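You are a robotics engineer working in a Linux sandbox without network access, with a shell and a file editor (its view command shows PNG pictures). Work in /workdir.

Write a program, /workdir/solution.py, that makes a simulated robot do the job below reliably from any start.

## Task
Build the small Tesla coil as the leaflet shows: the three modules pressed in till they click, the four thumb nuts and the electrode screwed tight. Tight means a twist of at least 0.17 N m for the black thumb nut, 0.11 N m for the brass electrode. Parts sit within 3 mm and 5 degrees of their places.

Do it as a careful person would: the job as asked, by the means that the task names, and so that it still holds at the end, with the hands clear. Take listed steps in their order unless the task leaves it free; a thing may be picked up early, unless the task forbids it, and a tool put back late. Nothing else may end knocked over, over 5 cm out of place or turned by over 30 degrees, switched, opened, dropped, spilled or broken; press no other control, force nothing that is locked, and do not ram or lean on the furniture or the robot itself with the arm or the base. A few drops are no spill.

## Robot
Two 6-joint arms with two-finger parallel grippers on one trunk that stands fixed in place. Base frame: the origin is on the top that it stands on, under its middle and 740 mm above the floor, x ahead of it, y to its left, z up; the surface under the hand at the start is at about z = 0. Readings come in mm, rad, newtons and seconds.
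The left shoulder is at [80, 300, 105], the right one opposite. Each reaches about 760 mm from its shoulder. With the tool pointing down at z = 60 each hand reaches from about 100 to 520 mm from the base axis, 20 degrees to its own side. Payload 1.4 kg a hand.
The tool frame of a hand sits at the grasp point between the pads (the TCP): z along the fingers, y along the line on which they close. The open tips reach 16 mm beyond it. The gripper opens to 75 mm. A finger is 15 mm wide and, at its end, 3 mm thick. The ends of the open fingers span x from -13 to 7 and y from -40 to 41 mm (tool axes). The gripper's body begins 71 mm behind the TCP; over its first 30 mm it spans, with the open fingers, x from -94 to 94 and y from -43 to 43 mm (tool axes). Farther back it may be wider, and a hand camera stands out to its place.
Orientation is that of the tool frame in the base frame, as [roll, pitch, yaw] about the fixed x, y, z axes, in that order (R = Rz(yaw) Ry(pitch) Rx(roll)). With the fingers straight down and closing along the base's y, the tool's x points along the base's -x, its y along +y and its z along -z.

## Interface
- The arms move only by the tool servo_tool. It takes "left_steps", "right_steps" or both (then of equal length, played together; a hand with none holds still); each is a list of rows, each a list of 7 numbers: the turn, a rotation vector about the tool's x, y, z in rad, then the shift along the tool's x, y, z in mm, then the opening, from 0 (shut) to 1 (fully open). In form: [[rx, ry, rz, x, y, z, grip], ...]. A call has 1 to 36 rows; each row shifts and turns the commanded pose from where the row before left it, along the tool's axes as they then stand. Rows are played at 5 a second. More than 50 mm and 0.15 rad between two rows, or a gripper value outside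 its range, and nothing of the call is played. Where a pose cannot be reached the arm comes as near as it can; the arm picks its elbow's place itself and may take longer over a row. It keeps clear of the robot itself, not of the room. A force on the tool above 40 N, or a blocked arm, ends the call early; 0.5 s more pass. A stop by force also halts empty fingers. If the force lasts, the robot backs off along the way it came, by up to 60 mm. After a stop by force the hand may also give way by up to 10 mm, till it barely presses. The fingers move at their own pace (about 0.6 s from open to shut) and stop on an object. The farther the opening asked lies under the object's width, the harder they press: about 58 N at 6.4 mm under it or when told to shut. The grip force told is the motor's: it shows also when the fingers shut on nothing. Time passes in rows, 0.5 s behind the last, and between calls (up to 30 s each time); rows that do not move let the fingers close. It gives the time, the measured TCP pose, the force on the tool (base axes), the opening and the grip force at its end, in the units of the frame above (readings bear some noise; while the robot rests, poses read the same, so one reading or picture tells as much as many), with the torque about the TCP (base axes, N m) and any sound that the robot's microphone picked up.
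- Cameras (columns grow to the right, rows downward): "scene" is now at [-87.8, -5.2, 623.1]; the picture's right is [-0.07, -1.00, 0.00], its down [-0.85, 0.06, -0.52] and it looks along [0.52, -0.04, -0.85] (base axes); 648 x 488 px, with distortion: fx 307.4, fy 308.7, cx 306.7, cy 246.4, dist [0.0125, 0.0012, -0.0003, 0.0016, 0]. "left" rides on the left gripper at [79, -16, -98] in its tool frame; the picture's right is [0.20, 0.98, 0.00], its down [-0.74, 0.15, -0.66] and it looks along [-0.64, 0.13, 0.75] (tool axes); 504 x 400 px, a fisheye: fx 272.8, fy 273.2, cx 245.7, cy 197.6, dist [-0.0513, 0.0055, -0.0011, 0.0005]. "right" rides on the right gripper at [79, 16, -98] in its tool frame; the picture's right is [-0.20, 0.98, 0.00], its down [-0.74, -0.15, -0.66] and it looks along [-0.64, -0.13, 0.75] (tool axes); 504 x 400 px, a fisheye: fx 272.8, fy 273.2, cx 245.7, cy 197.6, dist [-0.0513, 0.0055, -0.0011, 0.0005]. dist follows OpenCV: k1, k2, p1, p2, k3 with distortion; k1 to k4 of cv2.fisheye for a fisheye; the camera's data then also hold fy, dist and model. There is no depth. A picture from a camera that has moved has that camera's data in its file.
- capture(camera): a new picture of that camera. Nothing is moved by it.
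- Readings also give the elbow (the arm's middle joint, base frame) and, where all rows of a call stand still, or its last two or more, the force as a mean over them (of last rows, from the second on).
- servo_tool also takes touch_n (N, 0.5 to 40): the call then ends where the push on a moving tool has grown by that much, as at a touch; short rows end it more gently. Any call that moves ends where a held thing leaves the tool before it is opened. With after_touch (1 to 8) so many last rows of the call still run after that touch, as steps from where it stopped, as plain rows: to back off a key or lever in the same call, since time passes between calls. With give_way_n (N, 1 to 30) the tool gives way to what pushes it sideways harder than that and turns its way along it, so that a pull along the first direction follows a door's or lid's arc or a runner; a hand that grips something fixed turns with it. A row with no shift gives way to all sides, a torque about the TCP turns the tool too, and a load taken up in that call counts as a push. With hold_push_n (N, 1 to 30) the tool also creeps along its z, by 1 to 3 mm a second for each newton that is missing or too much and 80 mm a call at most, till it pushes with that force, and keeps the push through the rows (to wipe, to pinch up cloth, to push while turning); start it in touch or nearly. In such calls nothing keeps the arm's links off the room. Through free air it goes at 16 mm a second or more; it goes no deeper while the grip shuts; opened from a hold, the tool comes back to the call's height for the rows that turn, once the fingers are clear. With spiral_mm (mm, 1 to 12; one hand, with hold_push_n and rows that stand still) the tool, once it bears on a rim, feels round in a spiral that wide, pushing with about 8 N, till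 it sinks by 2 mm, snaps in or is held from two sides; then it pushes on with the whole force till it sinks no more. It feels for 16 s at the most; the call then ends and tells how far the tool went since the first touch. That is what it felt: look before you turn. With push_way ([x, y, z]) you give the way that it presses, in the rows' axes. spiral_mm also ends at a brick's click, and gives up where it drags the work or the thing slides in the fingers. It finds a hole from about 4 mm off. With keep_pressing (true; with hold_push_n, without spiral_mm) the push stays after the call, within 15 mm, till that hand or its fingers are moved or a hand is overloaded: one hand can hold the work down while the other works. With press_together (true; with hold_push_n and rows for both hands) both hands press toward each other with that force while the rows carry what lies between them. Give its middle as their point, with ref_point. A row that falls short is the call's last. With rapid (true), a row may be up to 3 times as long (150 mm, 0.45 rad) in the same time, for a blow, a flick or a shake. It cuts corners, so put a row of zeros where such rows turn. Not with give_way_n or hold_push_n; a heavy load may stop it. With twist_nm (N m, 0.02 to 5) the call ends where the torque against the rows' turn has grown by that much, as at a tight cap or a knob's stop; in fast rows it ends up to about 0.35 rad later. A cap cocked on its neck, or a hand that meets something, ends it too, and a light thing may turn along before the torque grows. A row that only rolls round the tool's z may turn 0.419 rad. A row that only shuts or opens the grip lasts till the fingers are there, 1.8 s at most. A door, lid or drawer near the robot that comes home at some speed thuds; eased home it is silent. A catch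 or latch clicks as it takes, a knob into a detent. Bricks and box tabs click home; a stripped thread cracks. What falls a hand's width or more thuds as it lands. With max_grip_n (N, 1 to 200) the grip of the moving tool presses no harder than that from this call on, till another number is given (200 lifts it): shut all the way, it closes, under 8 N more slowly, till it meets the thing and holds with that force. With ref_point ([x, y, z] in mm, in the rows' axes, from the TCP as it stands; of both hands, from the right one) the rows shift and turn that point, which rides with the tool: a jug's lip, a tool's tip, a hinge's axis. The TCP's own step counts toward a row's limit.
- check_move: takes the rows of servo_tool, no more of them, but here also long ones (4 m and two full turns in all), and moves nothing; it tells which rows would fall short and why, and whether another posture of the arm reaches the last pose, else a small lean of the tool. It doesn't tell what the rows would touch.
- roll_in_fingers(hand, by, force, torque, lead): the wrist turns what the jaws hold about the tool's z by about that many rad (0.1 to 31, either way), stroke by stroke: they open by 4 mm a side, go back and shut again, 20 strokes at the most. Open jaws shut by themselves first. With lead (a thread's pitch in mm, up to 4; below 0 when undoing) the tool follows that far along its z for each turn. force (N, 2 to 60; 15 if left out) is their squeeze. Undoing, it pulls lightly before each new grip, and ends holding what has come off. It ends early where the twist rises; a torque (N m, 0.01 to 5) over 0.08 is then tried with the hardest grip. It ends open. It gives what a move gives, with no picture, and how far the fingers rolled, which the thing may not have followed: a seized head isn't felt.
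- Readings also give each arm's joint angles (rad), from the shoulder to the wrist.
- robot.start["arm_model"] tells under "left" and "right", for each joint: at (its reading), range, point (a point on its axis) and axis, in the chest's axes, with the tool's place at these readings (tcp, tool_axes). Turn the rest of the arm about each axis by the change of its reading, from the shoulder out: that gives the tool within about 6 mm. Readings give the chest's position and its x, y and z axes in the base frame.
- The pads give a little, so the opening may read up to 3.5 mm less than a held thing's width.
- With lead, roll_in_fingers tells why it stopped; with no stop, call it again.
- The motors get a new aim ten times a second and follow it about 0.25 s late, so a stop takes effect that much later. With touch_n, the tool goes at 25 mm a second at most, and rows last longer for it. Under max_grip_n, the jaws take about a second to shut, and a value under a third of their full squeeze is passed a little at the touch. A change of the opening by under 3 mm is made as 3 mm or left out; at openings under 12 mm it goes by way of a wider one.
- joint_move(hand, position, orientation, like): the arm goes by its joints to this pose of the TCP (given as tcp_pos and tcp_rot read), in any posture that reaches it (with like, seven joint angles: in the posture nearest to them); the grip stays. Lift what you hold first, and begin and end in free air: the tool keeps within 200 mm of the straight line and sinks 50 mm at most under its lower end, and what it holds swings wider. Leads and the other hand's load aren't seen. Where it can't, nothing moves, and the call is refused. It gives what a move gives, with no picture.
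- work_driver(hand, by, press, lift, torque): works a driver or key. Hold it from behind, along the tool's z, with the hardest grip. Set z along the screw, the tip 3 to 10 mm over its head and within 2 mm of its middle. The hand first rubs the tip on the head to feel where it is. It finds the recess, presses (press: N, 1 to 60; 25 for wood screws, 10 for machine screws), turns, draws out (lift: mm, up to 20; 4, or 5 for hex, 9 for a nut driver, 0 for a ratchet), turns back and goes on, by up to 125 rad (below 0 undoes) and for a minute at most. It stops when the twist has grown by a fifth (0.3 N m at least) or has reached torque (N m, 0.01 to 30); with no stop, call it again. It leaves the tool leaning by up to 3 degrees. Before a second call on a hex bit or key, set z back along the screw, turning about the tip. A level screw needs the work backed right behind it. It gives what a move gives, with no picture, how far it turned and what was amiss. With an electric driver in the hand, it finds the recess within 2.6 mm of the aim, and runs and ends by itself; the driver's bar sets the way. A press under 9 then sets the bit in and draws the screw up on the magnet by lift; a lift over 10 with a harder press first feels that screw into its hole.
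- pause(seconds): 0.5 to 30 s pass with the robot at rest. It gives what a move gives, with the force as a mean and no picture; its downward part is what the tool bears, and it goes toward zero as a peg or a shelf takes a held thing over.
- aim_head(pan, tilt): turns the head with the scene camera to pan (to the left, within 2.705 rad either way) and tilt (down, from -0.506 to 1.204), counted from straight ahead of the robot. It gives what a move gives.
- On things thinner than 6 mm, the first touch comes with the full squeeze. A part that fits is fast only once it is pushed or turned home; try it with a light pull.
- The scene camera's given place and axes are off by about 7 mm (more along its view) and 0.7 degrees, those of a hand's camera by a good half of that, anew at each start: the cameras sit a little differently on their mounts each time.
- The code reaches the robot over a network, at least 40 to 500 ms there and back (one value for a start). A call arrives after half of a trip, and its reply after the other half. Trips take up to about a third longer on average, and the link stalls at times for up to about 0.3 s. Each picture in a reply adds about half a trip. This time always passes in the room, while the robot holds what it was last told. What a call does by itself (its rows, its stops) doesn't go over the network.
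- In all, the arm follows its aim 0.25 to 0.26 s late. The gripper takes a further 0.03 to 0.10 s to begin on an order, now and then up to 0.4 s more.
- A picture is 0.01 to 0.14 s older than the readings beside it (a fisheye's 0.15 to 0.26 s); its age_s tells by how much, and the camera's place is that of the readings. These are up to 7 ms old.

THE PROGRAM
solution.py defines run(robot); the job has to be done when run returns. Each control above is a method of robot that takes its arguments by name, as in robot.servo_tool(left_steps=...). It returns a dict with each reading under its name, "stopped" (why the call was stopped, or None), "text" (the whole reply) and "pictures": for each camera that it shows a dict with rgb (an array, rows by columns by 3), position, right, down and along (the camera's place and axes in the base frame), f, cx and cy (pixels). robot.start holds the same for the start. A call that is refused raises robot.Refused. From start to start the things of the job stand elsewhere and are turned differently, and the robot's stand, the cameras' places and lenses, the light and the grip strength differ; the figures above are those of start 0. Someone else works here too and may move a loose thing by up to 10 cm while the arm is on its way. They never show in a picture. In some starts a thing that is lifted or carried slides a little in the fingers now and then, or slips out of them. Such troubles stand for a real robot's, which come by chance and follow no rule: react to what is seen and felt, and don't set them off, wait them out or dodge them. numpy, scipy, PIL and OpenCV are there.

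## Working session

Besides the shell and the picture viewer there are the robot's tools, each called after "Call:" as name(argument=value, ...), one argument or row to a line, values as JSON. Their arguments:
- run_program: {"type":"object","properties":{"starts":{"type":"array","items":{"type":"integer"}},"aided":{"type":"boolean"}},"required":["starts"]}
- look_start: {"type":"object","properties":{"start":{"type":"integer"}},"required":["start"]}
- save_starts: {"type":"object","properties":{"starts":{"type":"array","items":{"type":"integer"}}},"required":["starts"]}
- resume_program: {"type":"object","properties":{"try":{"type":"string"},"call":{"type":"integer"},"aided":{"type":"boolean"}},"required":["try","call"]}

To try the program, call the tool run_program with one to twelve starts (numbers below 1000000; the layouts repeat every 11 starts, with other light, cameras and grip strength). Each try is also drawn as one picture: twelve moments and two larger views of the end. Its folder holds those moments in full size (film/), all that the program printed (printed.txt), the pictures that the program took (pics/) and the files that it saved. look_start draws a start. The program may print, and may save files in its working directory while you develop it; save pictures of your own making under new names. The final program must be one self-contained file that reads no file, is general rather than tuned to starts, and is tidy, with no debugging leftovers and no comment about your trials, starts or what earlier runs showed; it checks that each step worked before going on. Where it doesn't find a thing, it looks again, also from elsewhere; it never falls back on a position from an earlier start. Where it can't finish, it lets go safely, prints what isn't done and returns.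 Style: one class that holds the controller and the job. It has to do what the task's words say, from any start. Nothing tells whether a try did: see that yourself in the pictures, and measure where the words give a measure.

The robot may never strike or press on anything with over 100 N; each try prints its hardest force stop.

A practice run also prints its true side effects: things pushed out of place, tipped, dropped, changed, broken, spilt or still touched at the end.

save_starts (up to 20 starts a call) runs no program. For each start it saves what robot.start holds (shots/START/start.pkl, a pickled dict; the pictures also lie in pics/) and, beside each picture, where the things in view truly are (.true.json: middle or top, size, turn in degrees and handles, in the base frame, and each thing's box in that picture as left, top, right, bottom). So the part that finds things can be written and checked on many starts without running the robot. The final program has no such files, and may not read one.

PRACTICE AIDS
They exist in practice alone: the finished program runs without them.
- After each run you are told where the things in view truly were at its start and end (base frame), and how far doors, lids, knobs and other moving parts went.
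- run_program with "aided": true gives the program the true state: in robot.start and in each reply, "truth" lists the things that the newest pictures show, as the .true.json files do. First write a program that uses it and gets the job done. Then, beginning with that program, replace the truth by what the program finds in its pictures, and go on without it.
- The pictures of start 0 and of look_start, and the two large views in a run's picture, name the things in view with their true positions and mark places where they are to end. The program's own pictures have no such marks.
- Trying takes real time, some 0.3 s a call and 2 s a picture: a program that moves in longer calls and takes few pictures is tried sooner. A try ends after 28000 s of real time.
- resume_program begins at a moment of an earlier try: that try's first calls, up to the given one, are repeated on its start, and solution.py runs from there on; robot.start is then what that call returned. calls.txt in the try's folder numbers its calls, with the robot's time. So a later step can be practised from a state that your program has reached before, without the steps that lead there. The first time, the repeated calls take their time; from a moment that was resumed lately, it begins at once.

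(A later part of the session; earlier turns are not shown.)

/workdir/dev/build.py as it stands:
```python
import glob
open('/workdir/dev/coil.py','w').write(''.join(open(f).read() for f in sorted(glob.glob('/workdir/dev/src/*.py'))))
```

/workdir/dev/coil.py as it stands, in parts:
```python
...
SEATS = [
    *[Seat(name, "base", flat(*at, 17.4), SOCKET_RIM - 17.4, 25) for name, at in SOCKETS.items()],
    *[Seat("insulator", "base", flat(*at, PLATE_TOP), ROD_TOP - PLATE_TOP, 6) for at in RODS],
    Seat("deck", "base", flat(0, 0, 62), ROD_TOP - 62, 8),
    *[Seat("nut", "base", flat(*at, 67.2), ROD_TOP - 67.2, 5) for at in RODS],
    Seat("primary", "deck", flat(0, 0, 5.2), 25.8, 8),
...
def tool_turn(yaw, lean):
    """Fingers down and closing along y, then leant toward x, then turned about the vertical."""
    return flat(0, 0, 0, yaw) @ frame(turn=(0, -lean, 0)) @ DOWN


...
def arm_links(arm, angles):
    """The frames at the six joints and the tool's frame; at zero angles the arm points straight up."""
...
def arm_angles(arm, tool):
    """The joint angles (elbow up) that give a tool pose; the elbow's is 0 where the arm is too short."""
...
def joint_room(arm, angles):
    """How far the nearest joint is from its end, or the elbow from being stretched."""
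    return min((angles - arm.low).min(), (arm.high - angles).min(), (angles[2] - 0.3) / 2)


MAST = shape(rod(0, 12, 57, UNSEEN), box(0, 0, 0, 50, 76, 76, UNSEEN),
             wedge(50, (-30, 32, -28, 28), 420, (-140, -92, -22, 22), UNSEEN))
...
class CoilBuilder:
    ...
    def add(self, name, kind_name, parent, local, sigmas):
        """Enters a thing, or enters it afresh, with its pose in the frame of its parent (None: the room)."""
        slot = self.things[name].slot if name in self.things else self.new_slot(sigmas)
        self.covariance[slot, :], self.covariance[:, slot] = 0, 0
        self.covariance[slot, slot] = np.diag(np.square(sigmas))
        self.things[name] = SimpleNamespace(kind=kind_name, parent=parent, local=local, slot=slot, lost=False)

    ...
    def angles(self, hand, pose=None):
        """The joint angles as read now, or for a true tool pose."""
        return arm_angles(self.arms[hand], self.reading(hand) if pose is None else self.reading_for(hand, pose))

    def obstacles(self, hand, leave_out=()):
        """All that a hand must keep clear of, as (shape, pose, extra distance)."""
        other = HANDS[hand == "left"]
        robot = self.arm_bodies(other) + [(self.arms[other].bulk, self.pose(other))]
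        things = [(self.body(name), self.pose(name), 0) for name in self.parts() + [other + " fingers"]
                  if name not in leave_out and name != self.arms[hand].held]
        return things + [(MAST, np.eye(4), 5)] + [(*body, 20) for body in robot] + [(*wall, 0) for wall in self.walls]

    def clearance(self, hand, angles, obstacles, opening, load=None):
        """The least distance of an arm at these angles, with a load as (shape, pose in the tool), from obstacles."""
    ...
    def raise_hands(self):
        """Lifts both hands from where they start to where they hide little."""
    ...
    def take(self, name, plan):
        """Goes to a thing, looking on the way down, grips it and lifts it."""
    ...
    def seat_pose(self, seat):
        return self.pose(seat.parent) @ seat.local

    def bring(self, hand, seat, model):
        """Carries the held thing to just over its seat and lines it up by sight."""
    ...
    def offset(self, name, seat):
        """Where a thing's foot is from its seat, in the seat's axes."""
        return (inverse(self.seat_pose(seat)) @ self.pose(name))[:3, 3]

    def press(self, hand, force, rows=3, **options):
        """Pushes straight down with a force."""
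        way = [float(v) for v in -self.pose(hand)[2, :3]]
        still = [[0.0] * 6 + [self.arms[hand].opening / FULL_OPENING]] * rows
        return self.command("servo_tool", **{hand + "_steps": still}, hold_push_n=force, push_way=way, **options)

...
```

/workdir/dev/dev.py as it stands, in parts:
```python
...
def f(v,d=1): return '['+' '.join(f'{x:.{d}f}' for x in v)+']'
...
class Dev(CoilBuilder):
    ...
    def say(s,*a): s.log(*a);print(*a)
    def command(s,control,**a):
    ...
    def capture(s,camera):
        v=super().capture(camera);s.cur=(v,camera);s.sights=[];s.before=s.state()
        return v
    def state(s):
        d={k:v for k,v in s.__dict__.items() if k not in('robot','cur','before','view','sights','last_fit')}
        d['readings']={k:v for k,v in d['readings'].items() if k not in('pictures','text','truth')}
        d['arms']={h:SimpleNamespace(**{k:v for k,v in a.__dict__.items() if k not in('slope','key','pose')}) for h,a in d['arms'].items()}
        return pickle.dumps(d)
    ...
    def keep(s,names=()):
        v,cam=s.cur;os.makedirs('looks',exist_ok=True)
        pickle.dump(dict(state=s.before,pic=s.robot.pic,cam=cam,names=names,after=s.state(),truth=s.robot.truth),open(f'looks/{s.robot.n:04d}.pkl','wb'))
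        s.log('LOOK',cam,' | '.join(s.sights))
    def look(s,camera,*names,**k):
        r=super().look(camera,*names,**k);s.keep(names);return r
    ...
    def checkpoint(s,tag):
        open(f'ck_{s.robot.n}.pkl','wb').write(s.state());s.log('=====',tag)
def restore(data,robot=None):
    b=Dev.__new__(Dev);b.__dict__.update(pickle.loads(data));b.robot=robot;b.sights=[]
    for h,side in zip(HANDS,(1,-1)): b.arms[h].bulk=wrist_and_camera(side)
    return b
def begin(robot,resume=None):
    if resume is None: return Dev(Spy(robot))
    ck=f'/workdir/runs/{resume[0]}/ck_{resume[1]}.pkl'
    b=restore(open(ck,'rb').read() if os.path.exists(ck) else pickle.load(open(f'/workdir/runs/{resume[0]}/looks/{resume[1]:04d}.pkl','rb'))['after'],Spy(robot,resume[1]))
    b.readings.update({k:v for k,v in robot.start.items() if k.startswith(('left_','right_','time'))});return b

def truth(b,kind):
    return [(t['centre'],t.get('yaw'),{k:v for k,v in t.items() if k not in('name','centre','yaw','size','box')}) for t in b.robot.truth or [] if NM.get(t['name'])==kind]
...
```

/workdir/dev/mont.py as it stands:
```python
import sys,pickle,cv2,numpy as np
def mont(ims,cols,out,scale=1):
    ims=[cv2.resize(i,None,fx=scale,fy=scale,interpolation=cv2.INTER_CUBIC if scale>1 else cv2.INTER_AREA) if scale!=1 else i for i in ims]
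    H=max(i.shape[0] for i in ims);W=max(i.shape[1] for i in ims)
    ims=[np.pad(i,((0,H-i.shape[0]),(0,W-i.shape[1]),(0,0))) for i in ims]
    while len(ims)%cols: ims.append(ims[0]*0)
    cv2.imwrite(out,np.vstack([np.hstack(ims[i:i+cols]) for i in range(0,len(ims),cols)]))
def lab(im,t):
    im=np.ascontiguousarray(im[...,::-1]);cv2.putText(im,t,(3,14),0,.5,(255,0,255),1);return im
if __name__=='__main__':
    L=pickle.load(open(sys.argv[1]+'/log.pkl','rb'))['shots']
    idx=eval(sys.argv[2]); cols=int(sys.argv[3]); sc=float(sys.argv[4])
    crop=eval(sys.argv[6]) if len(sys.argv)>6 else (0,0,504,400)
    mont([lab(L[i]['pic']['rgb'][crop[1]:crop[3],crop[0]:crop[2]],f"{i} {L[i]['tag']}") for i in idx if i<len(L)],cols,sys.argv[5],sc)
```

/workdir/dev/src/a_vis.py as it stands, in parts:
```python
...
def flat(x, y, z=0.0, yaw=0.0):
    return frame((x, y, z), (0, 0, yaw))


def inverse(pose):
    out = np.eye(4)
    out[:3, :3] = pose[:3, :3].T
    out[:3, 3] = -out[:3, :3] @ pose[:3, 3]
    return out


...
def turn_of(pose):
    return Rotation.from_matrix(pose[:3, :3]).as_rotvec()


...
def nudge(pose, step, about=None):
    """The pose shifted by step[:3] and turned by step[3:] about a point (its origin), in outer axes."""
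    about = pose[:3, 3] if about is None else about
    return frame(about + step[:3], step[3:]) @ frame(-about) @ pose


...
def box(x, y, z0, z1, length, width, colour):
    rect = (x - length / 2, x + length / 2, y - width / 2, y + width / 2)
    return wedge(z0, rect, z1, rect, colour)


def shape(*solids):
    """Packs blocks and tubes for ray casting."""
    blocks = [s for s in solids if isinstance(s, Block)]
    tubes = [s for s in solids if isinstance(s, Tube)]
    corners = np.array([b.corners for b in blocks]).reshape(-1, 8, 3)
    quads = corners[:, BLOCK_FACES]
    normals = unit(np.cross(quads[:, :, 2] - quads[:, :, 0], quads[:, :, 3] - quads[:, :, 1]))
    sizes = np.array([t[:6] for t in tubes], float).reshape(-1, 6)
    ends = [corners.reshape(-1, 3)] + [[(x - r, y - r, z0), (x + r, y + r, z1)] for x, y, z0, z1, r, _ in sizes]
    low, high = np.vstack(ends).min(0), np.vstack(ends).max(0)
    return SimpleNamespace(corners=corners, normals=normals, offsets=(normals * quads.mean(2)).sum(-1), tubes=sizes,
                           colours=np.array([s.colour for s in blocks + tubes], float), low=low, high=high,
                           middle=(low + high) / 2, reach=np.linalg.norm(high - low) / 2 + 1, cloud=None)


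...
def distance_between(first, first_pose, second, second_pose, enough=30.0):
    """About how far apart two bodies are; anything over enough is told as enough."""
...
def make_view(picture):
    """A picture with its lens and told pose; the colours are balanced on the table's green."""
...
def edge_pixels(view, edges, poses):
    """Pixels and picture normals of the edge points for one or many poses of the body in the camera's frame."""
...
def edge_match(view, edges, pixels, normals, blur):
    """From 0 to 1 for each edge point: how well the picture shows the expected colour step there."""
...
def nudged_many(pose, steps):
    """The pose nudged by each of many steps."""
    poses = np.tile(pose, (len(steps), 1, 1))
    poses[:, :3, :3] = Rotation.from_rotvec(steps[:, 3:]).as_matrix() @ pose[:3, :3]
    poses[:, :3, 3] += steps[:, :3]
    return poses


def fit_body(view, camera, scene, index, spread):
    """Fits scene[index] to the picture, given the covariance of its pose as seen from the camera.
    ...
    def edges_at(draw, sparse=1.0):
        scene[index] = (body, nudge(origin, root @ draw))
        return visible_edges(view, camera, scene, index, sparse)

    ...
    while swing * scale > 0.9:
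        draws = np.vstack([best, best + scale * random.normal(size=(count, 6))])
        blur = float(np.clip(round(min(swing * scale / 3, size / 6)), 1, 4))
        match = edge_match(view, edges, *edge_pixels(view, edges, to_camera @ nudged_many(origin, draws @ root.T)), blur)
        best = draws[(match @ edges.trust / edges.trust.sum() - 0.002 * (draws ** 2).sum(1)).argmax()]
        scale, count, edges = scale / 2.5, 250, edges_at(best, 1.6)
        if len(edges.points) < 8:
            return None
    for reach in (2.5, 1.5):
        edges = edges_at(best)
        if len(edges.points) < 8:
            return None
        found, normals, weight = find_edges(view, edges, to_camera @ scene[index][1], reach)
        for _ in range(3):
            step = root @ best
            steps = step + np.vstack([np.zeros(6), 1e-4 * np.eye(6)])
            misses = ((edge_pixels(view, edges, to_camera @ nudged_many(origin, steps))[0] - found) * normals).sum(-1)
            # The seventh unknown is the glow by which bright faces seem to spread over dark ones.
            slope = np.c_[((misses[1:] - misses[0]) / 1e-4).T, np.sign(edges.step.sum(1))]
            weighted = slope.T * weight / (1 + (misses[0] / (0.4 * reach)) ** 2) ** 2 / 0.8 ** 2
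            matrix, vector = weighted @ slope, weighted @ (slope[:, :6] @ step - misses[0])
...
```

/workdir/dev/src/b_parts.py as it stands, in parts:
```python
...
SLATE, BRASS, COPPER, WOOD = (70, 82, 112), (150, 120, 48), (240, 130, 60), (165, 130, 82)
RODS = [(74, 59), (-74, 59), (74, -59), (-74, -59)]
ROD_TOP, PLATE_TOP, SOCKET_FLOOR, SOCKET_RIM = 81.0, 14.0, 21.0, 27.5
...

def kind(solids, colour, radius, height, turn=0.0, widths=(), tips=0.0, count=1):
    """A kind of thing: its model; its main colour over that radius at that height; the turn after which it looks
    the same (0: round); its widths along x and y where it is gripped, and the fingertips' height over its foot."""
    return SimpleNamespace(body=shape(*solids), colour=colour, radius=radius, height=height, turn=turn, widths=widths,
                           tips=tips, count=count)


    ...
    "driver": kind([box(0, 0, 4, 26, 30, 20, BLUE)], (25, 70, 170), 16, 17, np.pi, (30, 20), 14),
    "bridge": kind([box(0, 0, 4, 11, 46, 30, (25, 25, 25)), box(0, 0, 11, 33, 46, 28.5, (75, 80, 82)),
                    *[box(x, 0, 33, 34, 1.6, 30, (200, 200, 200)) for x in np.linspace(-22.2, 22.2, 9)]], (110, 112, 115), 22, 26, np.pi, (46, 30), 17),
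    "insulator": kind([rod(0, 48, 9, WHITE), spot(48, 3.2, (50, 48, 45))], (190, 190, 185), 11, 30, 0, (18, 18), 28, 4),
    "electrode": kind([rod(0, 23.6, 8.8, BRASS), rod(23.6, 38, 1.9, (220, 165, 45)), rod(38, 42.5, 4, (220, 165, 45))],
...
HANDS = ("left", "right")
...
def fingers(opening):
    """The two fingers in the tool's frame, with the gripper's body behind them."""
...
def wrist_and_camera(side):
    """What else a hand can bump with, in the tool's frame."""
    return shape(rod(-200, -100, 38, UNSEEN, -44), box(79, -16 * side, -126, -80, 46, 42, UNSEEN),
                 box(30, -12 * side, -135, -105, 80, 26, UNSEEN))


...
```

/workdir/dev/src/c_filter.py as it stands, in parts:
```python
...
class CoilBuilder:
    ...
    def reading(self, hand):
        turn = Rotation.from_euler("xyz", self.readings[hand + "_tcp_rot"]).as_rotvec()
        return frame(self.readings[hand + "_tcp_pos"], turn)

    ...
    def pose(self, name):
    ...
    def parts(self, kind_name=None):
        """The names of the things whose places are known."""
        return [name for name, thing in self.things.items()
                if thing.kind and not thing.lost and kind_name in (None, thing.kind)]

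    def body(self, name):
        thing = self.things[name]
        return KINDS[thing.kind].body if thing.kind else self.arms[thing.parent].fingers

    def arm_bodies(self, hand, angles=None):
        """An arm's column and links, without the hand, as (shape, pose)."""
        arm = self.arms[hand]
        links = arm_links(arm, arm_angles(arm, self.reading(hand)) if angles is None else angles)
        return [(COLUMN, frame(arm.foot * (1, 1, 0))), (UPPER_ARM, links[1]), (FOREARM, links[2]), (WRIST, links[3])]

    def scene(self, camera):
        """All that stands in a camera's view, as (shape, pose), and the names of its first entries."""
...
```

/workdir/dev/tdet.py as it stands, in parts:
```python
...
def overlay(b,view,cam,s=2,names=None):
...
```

View /workdir/v/a.png

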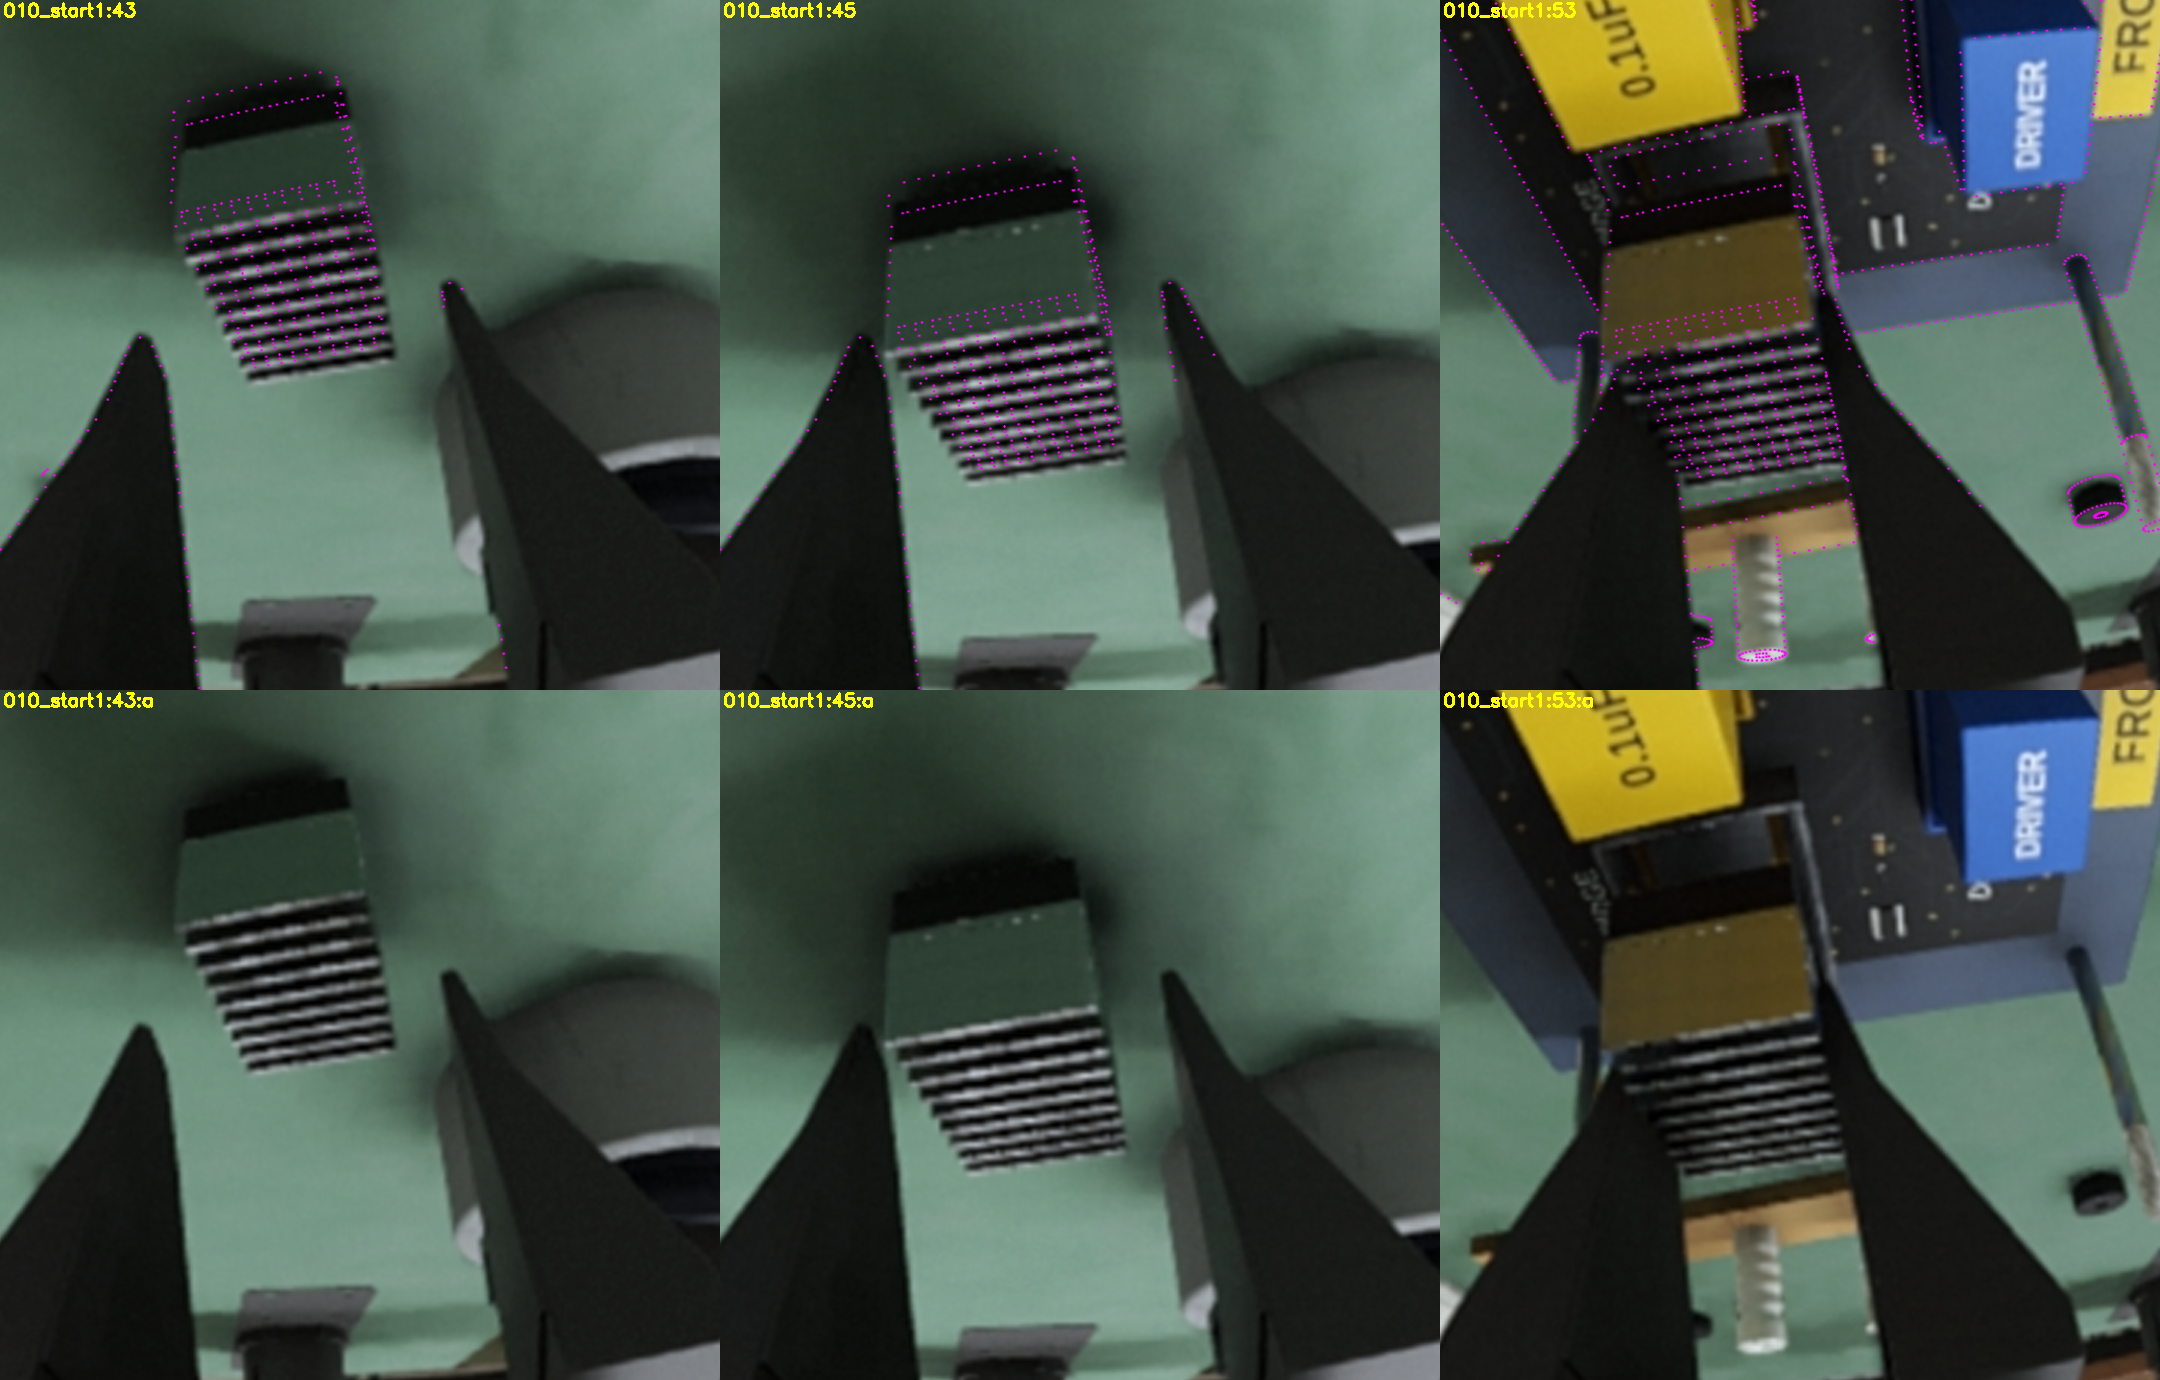

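```bash
cd /workdir; python3 - <<'EOF'
p='/workdir/dev/src/a_vis.py';s=open(p).read()
s=s.replace("def shape(*solids):\n    \"\"\"Packs blocks and tubes for ray casting.\"\"\"","def shape(*solids, pitch=0.0):\n    \"\"\"Packs blocks and tubes for ray casting; pitch is that of a pattern which repeats along x.\"\"\"")
s=s.replace("reach=np.linalg.norm(high - low) / 2 + 1, cloud=None)","reach=np.linalg.norm(high - low) / 2 + 1, cloud=None, pitch=pitch)")
s=s.replace("""    for reach in (2.5, 1.5):
        edges = edges_at(best)
        if len(edges.points) < 8:
            return None
""","""    for reach in (2.5, 2.0, 1.5) if body.pitch else (2.5, 1.5):
        if reach == 2.0:
            shifts = np.outer((0, -1, 1), np.r_[body.pitch * scene[index][1][:3, 0], 0, 0, 0])
            draws = best + shifts @ np.linalg.pinv(root).T
            match = edge_match(view, edges, *edge_pixels(view, edges, to_camera @ nudged_many(origin, draws @ root.T)), 0.6)
            best = draws[(match @ edges.trust / edges.trust.sum() - 0.002 * (draws ** 2).sum(1)).argmax()]
        edges = edges_at(best)
        if len(edges.points) < 8:
            return None
""")
open(p,'w').write(s)
p='/workdir/dev/src/b_parts.py';s=open(p).read()
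a=s.index('    "bridge": kind(');b=s.index('    "insulator": kind(')
s=s[:a]+'''    "bridge": kind([box(0, 0, 4, 14, 46, 30, (22, 22, 22)), box(0, 0, 14, 33.9, 45.9, 29.9, MIRROR),
                    *[box(x, 0, 33.8, 34, 1.6, 30, (200, 200, 200)) for x in (-22.2, 22.2)],
                    *[box(x, 0, 33.8, 33.95, 3.95, 30, (15, 15, 15)) for x in (-19.42, 19.42)],
                    box(0, 0, 33.8, 34, 34.9, 30, (120, 120, 120))], (110, 112, 115), 22, 26, np.pi, (46, 30), 17, pitch=5.55),
'''+s[b:]
s=s.replace("RODS = [","MIRROR = (95, 125, 105)\nRODS = [")
s=s.replace("tips=0.0, count=1):","tips=0.0, count=1, pitch=0.0):").replace("body=shape(*solids), colour","body=shape(*solids, pitch=pitch), colour")
open(p,'w').write(s)
EOF
python3 dev/build.py
cat > dev/tfit.py <<'EOF'
"""tfit.py name sigma cols scale crop RUN:call ...: refit one thing with a wide prior, several seeds"""
from dev import *
from mont import mont
import glob
name=sys.argv[1];sg=float(sys.argv[2]);sc=float(sys.argv[4]);crop=eval(sys.argv[5]);ims=[]
for a in sys.argv[6:]:
    run,n=a.split(':');D=pickle.load(open(f"{glob.glob('runs/'+run+'*')[0]}/looks/{int(n):04d}.pkl",'rb'));b=restore(D['after']);v=make_view(D['pic']);cam=D['cam']
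    S,nn=b.scene(cam);i=nn.index(name);eye=b.pose(cam+' camera');body,pose=S[i];rng=np.random.default_rng(0);o=[];best=None
    for k in range(6):
        p=nudge(pose,np.r_[rng.normal(size=2)*sg*.7*(k>0),0,0,0,0]);S[i]=(body,p)
        t=fit_body(v,eye,S,i,np.diag(np.square([sg,sg,1,.005,.005,.03])))
        q=nudge(p,t.step);o.append(f"{f((inverse(pose)@q)[:3,3])}{t.match:.2f}")
        if best is None or t.match>best[0]: best=(t.match,q)
    print(a,' '.join(o))
    b.things[name].local=inverse(b.pose(b.things[name].parent))@best[1]
    im=overlay(b,v,cam,sc,[name])
    if crop: im=np.ascontiguousarray(im[int(crop[1]*sc):int(crop[3]*sc),int(crop[0]*sc):int(crop[2]*sc)])
    cv2.putText(im,a,(3,16),0,.6,(0,255,255),2);ims.append(im)
mont(ims,int(sys.argv[3]),'v/a.png')
EOF
python3 - <<'EOF'
p='/workdir/dev/dev.py';s=open(p).read()
s=s.replace("    for h,side in zip(HANDS,(1,-1)): b.arms[h].bulk=wrist_and_camera(side)","    for h,side in zip(HANDS,(1,-1)): b.arms[h].bulk=wrist_and_camera(side);b.arms[h].fingers=fingers(round(b.readings[h+'_width'],1))")
open(p,'w').write(s)
EOF
python3 dev/tfit.py bridge 4 3 4 "(170,60,330,240)" 010_start1:41 010_start1:45 010_start1:53 010_start0:50 010_start0:54 008:48
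```

```text
010_start1:41 [-2.2 -0.7 2.8]0.38 [-2.2 -0.7 2.8]0.37 [-2.3 -0.7 2.8]0.37 [-2.3 -0.7 2.8]0.37 [-3.1 -0.6 1.5]0.35 [-2.3 -0.7 2.8]0.37
010_start1:45 [-1.3 0.1 2.5]0.51 [-1.3 0.1 2.5]0.50 [-1.3 -0.0 2.5]0.49 [-1.3 0.1 2.5]0.51 [-1.2 0.0 2.5]0.50 [-1.3 0.1 2.5]0.51
010_start1:53 [-2.5 0.8 1.3]0.48 [-2.5 0.8 1.3]0.48 [-2.6 -1.5 1.3]0.46 [-2.6 0.8 1.3]0.48 [-2.5 -1.5 1.3]0.46 [-2.6 -1.5 1.3]0.46
010_start0:50 [-0.2 0.6 0.6]0.33 [-0.2 0.6 0.6]0.33 [-0.2 0.6 0.6]0.33 [-0.2 0.6 0.6]0.33 [-0.2 0.6 0.6]0.33 [-0.2 0.6 0.6]0.33
010_start0:54 [-0.3 1.0 0.5]0.38 [-0.3 1.0 0.5]0.38 [-0.3 1.0 0.5]0.38 [-0.3 1.0 0.5]0.38 [-0.3 1.0 0.4]0.38 [-0.3 0.9 0.5]0.38
008:48 [-1.0 1.8 0.6]0.43 [-1.0 1.8 0.6]0.43 [-1.0 1.8 0.6]0.43 [-1.0 1.8 0.6]0.43 [-0.9 1.8 0.5]0.43 [-1.0 1.8 0.6]0.43
```

View /workdir/v/a.png

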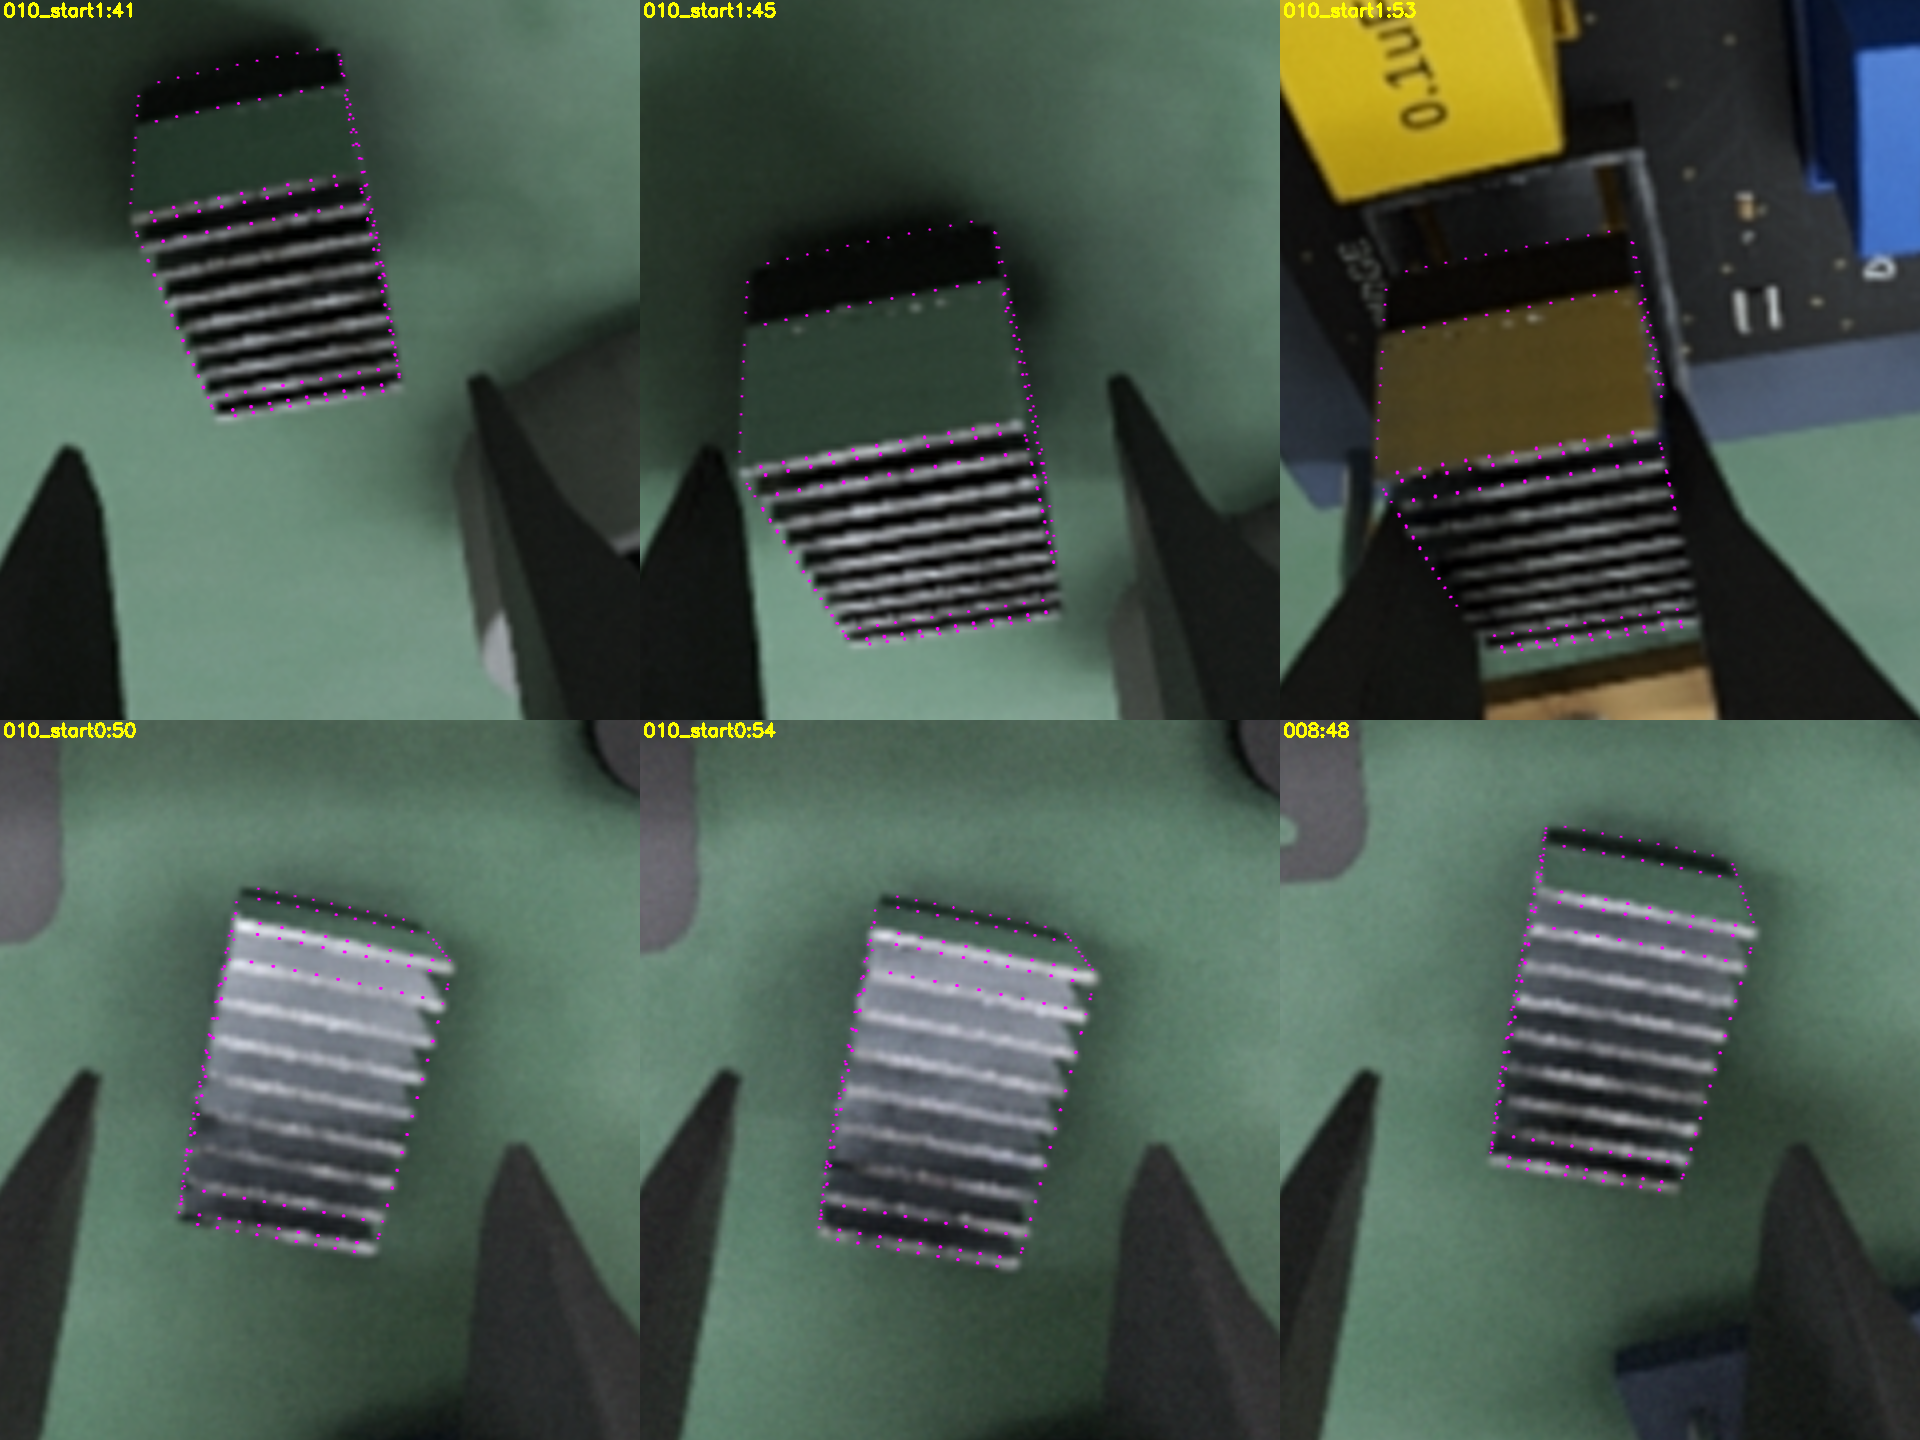

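```bash
cd /workdir; cat > solution.py <<'EOF'
import sys; sys.path.insert(0,'/workdir/dev')
from dev import *
import re
def run(robot):
    b=begin(robot)
    b.raise_hands()
    rng=np.random.default_rng(5);out=[];h='left';arm=b.arms[h];n=0
    while len(out)<260:
        x,y,z=rng.uniform((60,-60,15),(330,520,170));yaw=rng.uniform(-np.pi,np.pi);lean=rng.uniform(-.42,.7)
        pose=flat(x,y,z)@tool_turn(yaw,lean);ang=arm_angles(arm,pose)
        if joint_room(arm,ang)<.04: continue
        c=b.clearance(h,ang,b.obstacles(h),44)
        if not -8<c<45: continue
        # come from outside: same orientation, from above and farther out
        mid=arm_angles(arm,flat(330,300,150)@tool_turn(0,.2));mid[[0,4,5]]=ang[[0,4,5]];mid[0]=np.clip(mid[0],-.9,1.2)
        way=[b.angles(h)+(mid-b.angles(h))*k/5 for k in range(1,6)]+[mid+(ang-mid)*k/8 for k in range(1,9)]
        rows=[];last=b.reading(h)
        for a in way:
            p=arm_links(arm,a)[-1];l=inverse(last)@p;last=p;rows.append([*map(float,turn_of(l)),*map(float,l[:3,3]),44/75])
        t=time.time();r=robot.check_move(left_steps=rows)
        if n<3 and r.get('left hand would fall short'): n+=1;print(r['text'],time.time()-t)
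        out.append((ang,c,r.get('left hand would fall short'),way))
    pickle.dump((out,b.state()),open('chk.pkl','wb'))
EOF
```

```text
(no output)
```

Call:
run_program(
  starts=[0],
  aided=true,
)

```text
start 0: the program ran to its end; ended at 96 s after 261 calls; force stops 0; side effects: none; picture: runs/012_start0/film.png
truly, at the start (base frame, mm): coil base middle [231.0, 28.0, 41.0], turned -75.0 degrees; white insulator middle [261.0, 266.0, 34.0], turned -89.0 degrees; white insulator middle [311.0, 266.0, 34.0], turned -89.0 degrees; white insulator middle [361.0, 267.0, 34.0], turned -89.0 degrees; white insulator middle [411.0, 267.0, 34.0], turned -89.0 degrees; brown deck plate middle [246.0, -190.0, 16.0], turned -87.0 degrees; red primary coil middle [283.0, -387.0, 17.0], turned -95.0 degrees; slim secondary coil middle [378.0, -109.0, 72.0], turned -95.0 degrees; brass collar middle [198.0, -369.0, 6.0], turned -61.0 degrees; small toroid middle [401.0, -234.0, 14.0], turned -86.0 degrees; finned bridge module middle [134.0, 184.0, 17.0], turned -102.0 degrees; yellow tank capacitor middle [258.0, 181.0, 17.0], turned -120.0 degrees; blue driver module middle [400.0, 182.0, 13.0], turned -101.0 degrees; black thumb nut middle [410.0, 369.0, 7.0], turned -144.0 degrees; black thumb nut middle [190.0, 240.0, 7.0], turned 148.0 degrees; black thumb nut middle [289.0, 337.0, 7.0], turned -163.0 degrees
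truly, at the end (base frame, mm): coil base middle [231.0, 28.0, 41.0], turned -75.0 degrees; white insulator middle [261.0, 266.0, 34.0], turned -89.0 degrees; white insulator middle [311.0, 266.0, 34.0], turned -89.0 degrees; white insulator middle [361.0, 267.0, 34.0], turned -89.0 degrees; white insulator middle [411.0, 267.0, 34.0], turned -89.0 degrees; brown deck plate middle [246.0, -190.0, 16.0], turned -87.0 degrees; red primary coil middle [283.0, -387.0, 17.0], turned -95.0 degrees; slim secondary coil middle [378.0, -109.0, 72.0], turned -95.0 degrees; brass collar middle [198.0, -369.0, 6.0], turned -61.0 degrees; small toroid middle [401.0, -234.0, 14.0], turned -86.0 degrees; finned bridge module middle [134.0, 184.0, 17.0], turned -102.0 degrees; yellow tank capacitor middle [258.0, 181.0, 17.0], turned -120.0 degrees; blue driver module middle [400.0, 182.0, 13.0], turned -101.0 degrees; black thumb nut middle [410.0, 369.0, 7.0], turned -144.0 degrees; black thumb nut middle [190.0, 240.0, 7.0], turned 148.0 degrees; black thumb nut middle [289.0, 337.0, 7.0], turned -163.0 degrees
left hand would fall short: row 13 (row 13: the arm would meet the robot's body; short by 3.0 mm and 0.0 rad; no clear posture reaches the last pose from here; it does with the tool turned by [-0.227, -0.122, 0.0] rad about the base axes) 0.4680519104003906
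left hand would fall short: row 13 (row 13: the arm would meet the robot's body; short by 3.0 mm and 0.0 rad; no clear posture reaches the last pose from here; it does with the tool turned by [-0.262, 0.035, 0.0] rad about the base axes) 0.47279906272888184
left hand would fall short: row 12, 13 (row 12: the arm would meet the robot's body; short by 8.0 mm and 0.017 rad; no clear posture reaches the last pose from here; it does with the tool turned by [0.209, 0.157, 0.0] rad about the base axes) 0.43695902824401855
```

```bash
cd /workdir; cat > dev/tself.py <<'EOF'
from dev import *
import re,collections
out,st=pickle.load(open('runs/012_start0/chk.pkl','rb'));b=restore(st);h='left';arm=b.arms[h]
print(collections.Counter(re.sub(r'[-\d.]+','',str(o[2]))[:70] for o in out))
rows=[]
for ang,c,t,way in out:
    tool=arm_links(arm,ang)[-1];col,up,fore,wr=b.arm_bodies(h,ang)
    D={}
    for n,B in dict(fing=(fingers(44),tool),bulk=(arm.bulk,tool),fore=fore,wrist=wr,up=up).items():
        for m,O in dict(col=col,up=up,mast=(MAST,np.eye(4))).items():
            if (n,m) in (('up','col'),('up','up'),('fore','up')): continue
            D[n+'-'+m]=distance_between(*B,*O,80)
    k=min(D,key=D.get);bad=bool(t and '13' in t.split('(')[0] and 'body' in t)
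    rows.append((k,D[k],bad,np.degrees(ang),tool[:3,3],t,D))
for k in set(r[0] for r in rows):
    print(k,'bad:',sorted(round(r[1]) for r in rows if r[0]==k and r[2]),'\n   ok:',sorted(round(r[1]) for r in rows if r[0]==k and not r[2])[:30])
for r in rows:
    if r[2] and r[1]>3: print(r[0],round(r[1]),f(r[3],0),f(r[4],0),re.findall(r'short by [\d.]+',r[5]),{k:round(v) for k,v in r[6].items() if v<50})
EOF
python3 dev/tself.py
```

```text
Counter({'None': 253, "row  (row : the arm would meet the robot's body; short by  mm and  rad": 6, "row ,  (row : the arm would meet the robot's body; short by  mm and  r": 1})
bulk-col bad: [1, 1] 
   ok: [-3, -2, -1, 0, 1, 1, 2, 4, 8, 10, 13, 13, 17, 17, 20, 24, 24, 27, 27, 28, 28, 29, 30, 33, 34, 35, 36, 37, 39, 40]
fing-up bad: [] 
   ok: [-8, -3, 2, 4, 8, 11, 15, 17, 17, 18, 18, 20, 21, 22, 23, 23, 25, 25, 27, 28, 29, 29, 29, 30, 32, 33, 34, 34, 35, 35]
bulk-up bad: [-3] 
   ok: [-7, -6, -4, -4, -2, 0, 0, 0, 2, 3, 3, 3, 3, 3, 4, 5, 6, 6, 7, 8, 12, 13, 13, 15, 17, 17, 18, 18, 18, 18]
wrist-mast bad: [10] 
   ok: [30]
bulk-mast bad: [] 
   ok: [4, 9, 11, 15, 16, 16, 16, 17, 23, 29, 30, 33, 37, 37, 38, 40, 43, 43, 44, 44, 45, 45, 46, 47, 48, 49]
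fing-mast bad: [] 
   ok: [1, 1, 5, 7, 12, 13, 14, 17, 18, 19, 19, 19, 21, 22, 23, 23, 23, 24, 25, 26, 26, 27, 27, 28, 28, 29, 30, 31, 31, 31]
fing-col bad: [-3, -3, 1] 
   ok: [-8, -7, -3, -3, -1, -1, 0, 4, 8, 12, 14, 14, 15, 17, 18, 19, 19, 19, 20, 20, 22, 23, 24, 25, 25, 25, 25, 25, 27, 28]
wrist-mast 10 [-107 -11 122 82 -11 41] [82 166 55] ['short by 23.0'] {'fing-col': 25, 'fing-up': 19, 'fing-mast': 13, 'bulk-col': 39, 'bulk-up': 41, 'fore-mast': 45, 'wrist-mast': 10}
```

```bash
cd /workdir; python3 - <<'EOF'
s=open('solution.py').read()
s=s.replace("rng.uniform((60,-60,15),(330,520,170))","rng.uniform((60,-100,15),(260,260,170))").replace("len(out)<260","len(out)<200")
s=s.replace("if not -8<c<45: continue","col,up,fore,wr=b.arm_bodies(h,ang)\n        if c<0 or min(distance_between(*B,MAST,np.eye(4),90) for B in (fore,wr,(arm.bulk,pose)))>60: continue").replace("n<3 and","n<0 and")
open('solution.py','w').write(s)
EOF
```

```text
(no output)
```

Call:
resume_program(
  try="010_start0",
  call=0,
  aided=true,
)

```text
refused: call: 1 to 58 in that try
```

```bash
cd /workdir; sed -i 's/012_start0/013_start0/' dev/tself.py; python3 dev/tself.py | cut -c1-250
```

```text
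Traceback (most recent call last):
  File "/workdir/dev/tself.py", line 3, in <module>
    out,st=pickle.load(open('runs/013_start0/chk.pkl','rb'));b=restore(st);h='left';arm=b.arms[h]
                       ~~~~^^^^^^^^^^^^^^^^^^^^^^^^^^^^^^^^
FileNotFoundError: [Errno 2] No such file or directory: 'runs/013_start0/chk.pkl'
```

Call:
run_program(
  starts=[0],
  aided=true,
)

```text
start 0: the program ran to its end; ended at 75 s after 201 calls; force stops 0; side effects: none; picture: runs/013_start0/film.png
truly, at the start (base frame, mm): coil base middle [231.0, 28.0, 41.0], turned -75.0 degrees; white insulator middle [261.0, 266.0, 34.0], turned -89.0 degrees; white insulator middle [311.0, 266.0, 34.0], turned -89.0 degrees; white insulator middle [361.0, 267.0, 34.0], turned -89.0 degrees; white insulator middle [411.0, 267.0, 34.0], turned -89.0 degrees; brown deck plate middle [246.0, -190.0, 16.0], turned -87.0 degrees; red primary coil middle [283.0, -387.0, 17.0], turned -95.0 degrees; slim secondary coil middle [378.0, -109.0, 72.0], turned -95.0 degrees; brass collar middle [198.0, -369.0, 6.0], turned -61.0 degrees; small toroid middle [401.0, -234.0, 14.0], turned -86.0 degrees; finned bridge module middle [134.0, 184.0, 17.0], turned -102.0 degrees; yellow tank capacitor middle [258.0, 181.0, 17.0], turned -120.0 degrees; blue driver module middle [400.0, 182.0, 13.0], turned -101.0 degrees; black thumb nut middle [410.0, 369.0, 7.0], turned -144.0 degrees; black thumb nut middle [190.0, 240.0, 7.0], turned 148.0 degrees; black thumb nut middle [289.0, 337.0, 7.0], turned -163.0 degrees
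truly, at the end (base frame, mm): coil base middle [231.0, 28.0, 41.0], turned -75.0 degrees; white insulator middle [261.0, 266.0, 34.0], turned -89.0 degrees; white insulator middle [311.0, 266.0, 34.0], turned -89.0 degrees; white insulator middle [361.0, 267.0, 34.0], turned -89.0 degrees; white insulator middle [411.0, 267.0, 34.0], turned -89.0 degrees; brown deck plate middle [246.0, -190.0, 16.0], turned -87.0 degrees; red primary coil middle [283.0, -387.0, 17.0], turned -95.0 degrees; slim secondary coil middle [378.0, -109.0, 72.0], turned -95.0 degrees; brass collar middle [198.0, -369.0, 6.0], turned -61.0 degrees; small toroid middle [401.0, -234.0, 14.0], turned -86.0 degrees; finned bridge module middle [134.0, 184.0, 17.0], turned -102.0 degrees; yellow tank capacitor middle [258.0, 181.0, 17.0], turned -120.0 degrees; blue driver module middle [400.0, 182.0, 13.0], turned -101.0 degrees; black thumb nut middle [410.0, 369.0, 7.0], turned -144.0 degrees; black thumb nut middle [190.0, 240.0, 7.0], turned 148.0 degrees; black thumb nut middle [289.0, 337.0, 7.0], turned -163.0 degrees
```

```bash
cd /workdir; ls runs | tail -2; python3 dev/tself.py | cut -c1-200 | head -50
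```

```text
012_start0
013_start0
Counter({'None': 197, "row  (row : the arm would meet the robot's body; short by  mm and  rad": 3})
bulk-up bad: [] 
   ok: [3]
fing-mast bad: [] 
   ok: [5, 6, 7, 7, 8, 8, 8, 9, 9, 9, 9, 10, 10, 10, 10, 11, 12, 13, 13, 13, 14, 15, 15, 16, 17, 17, 17, 17, 18, 19]
wrist-mast bad: [] 
   ok: [13, 15, 21, 22, 24, 30, 34, 43]
bulk-mast bad: [] 
   ok: [6, 6, 6, 8, 8, 8, 9, 10, 10, 11, 11, 12, 12, 13, 14, 14, 15, 16, 16, 19, 20, 21, 23, 23, 24, 25, 26, 27, 27, 28]
bulk-col bad: [] 
   ok: [1, 6]
fing-col bad: [] 
   ok: [4, 10, 26, 31]
fing-up bad: [8, 15, 15] 
   ok: [5, 5, 9, 12, 22, 43, 47]
fing-up 15 [-67 -19 131 68 0 -73] [80 141 20] ['short by 12.0'] {'fing-col': 26, 'fing-up': 15, 'fing-mast': 41}
fing-up 8 [-86 -26 127 82 -20 -97] [85 153 51] ['short by 11.0'] {'fing-col': 19, 'fing-up': 8, 'fing-mast': 49, 'wrist-col': 42, 'wrist-mast': 46}
fing-up 15 [-84 -5 130 69 -19 53] [161 185 18] ['short by 5.0'] {'fing-col': 15, 'fing-up': 15, 'fing-mast': 41, 'wrist-mast': 24}
```

```bash
cd /workdir; cat > solution.py <<'EOF'
import sys; sys.path.insert(0,'/workdir/dev')
from dev import *
def run(robot):
    b=begin(robot,('010_start1',149));h='right';seat=SEATS[9]
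    for n,s in zip(['driver','tank','bridge']+[f'insulator {k}' for k in (1,2,3,4)]+['deck'],SEATS):
        b.add(n,s.kind,'base',s.local,(.2,.2,.3,.002,.002,.002))
    name=min(b.parts('nut'),key=lambda n:b.pose(n)[1,3]+b.pose(n)[0,3])
    def st(tag,r): b.say(tag,'off',f(b.offset(name,seat)),'F',r[h+'_force'],'M',r[h+'_moment'],'w',r[h+'_width'],'heard',r.get('heard'),r['stopped'],f(np.degrees(r[h+'_joint angles'])),'t',r['time_s'])
    plan=b.plan(name,b.pose(name),b.seat_pose(seat),seat.entry);h=plan.hand
    b.take(name,plan);b.bring(h,seat,plan.put);b.checkpoint('over rod')
    st('press',b.press(h,3,8));b.look(h,name,'base');print(truth(b,'nut'));b.checkpoint('on rod')
    r=b.command('roll_in_fingers',hand=h,by=6.28,force=15,torque=0.25,lead=1.0);st('roll',r)
    print({k:v for k,v in r.items() if not k.startswith(('left','right','chest','head','text','pict','truth'))})
    b.capture(h);b.keep();print(truth(b,'nut'));b.checkpoint('rolled')
EOF
```

```text
(no output)
```

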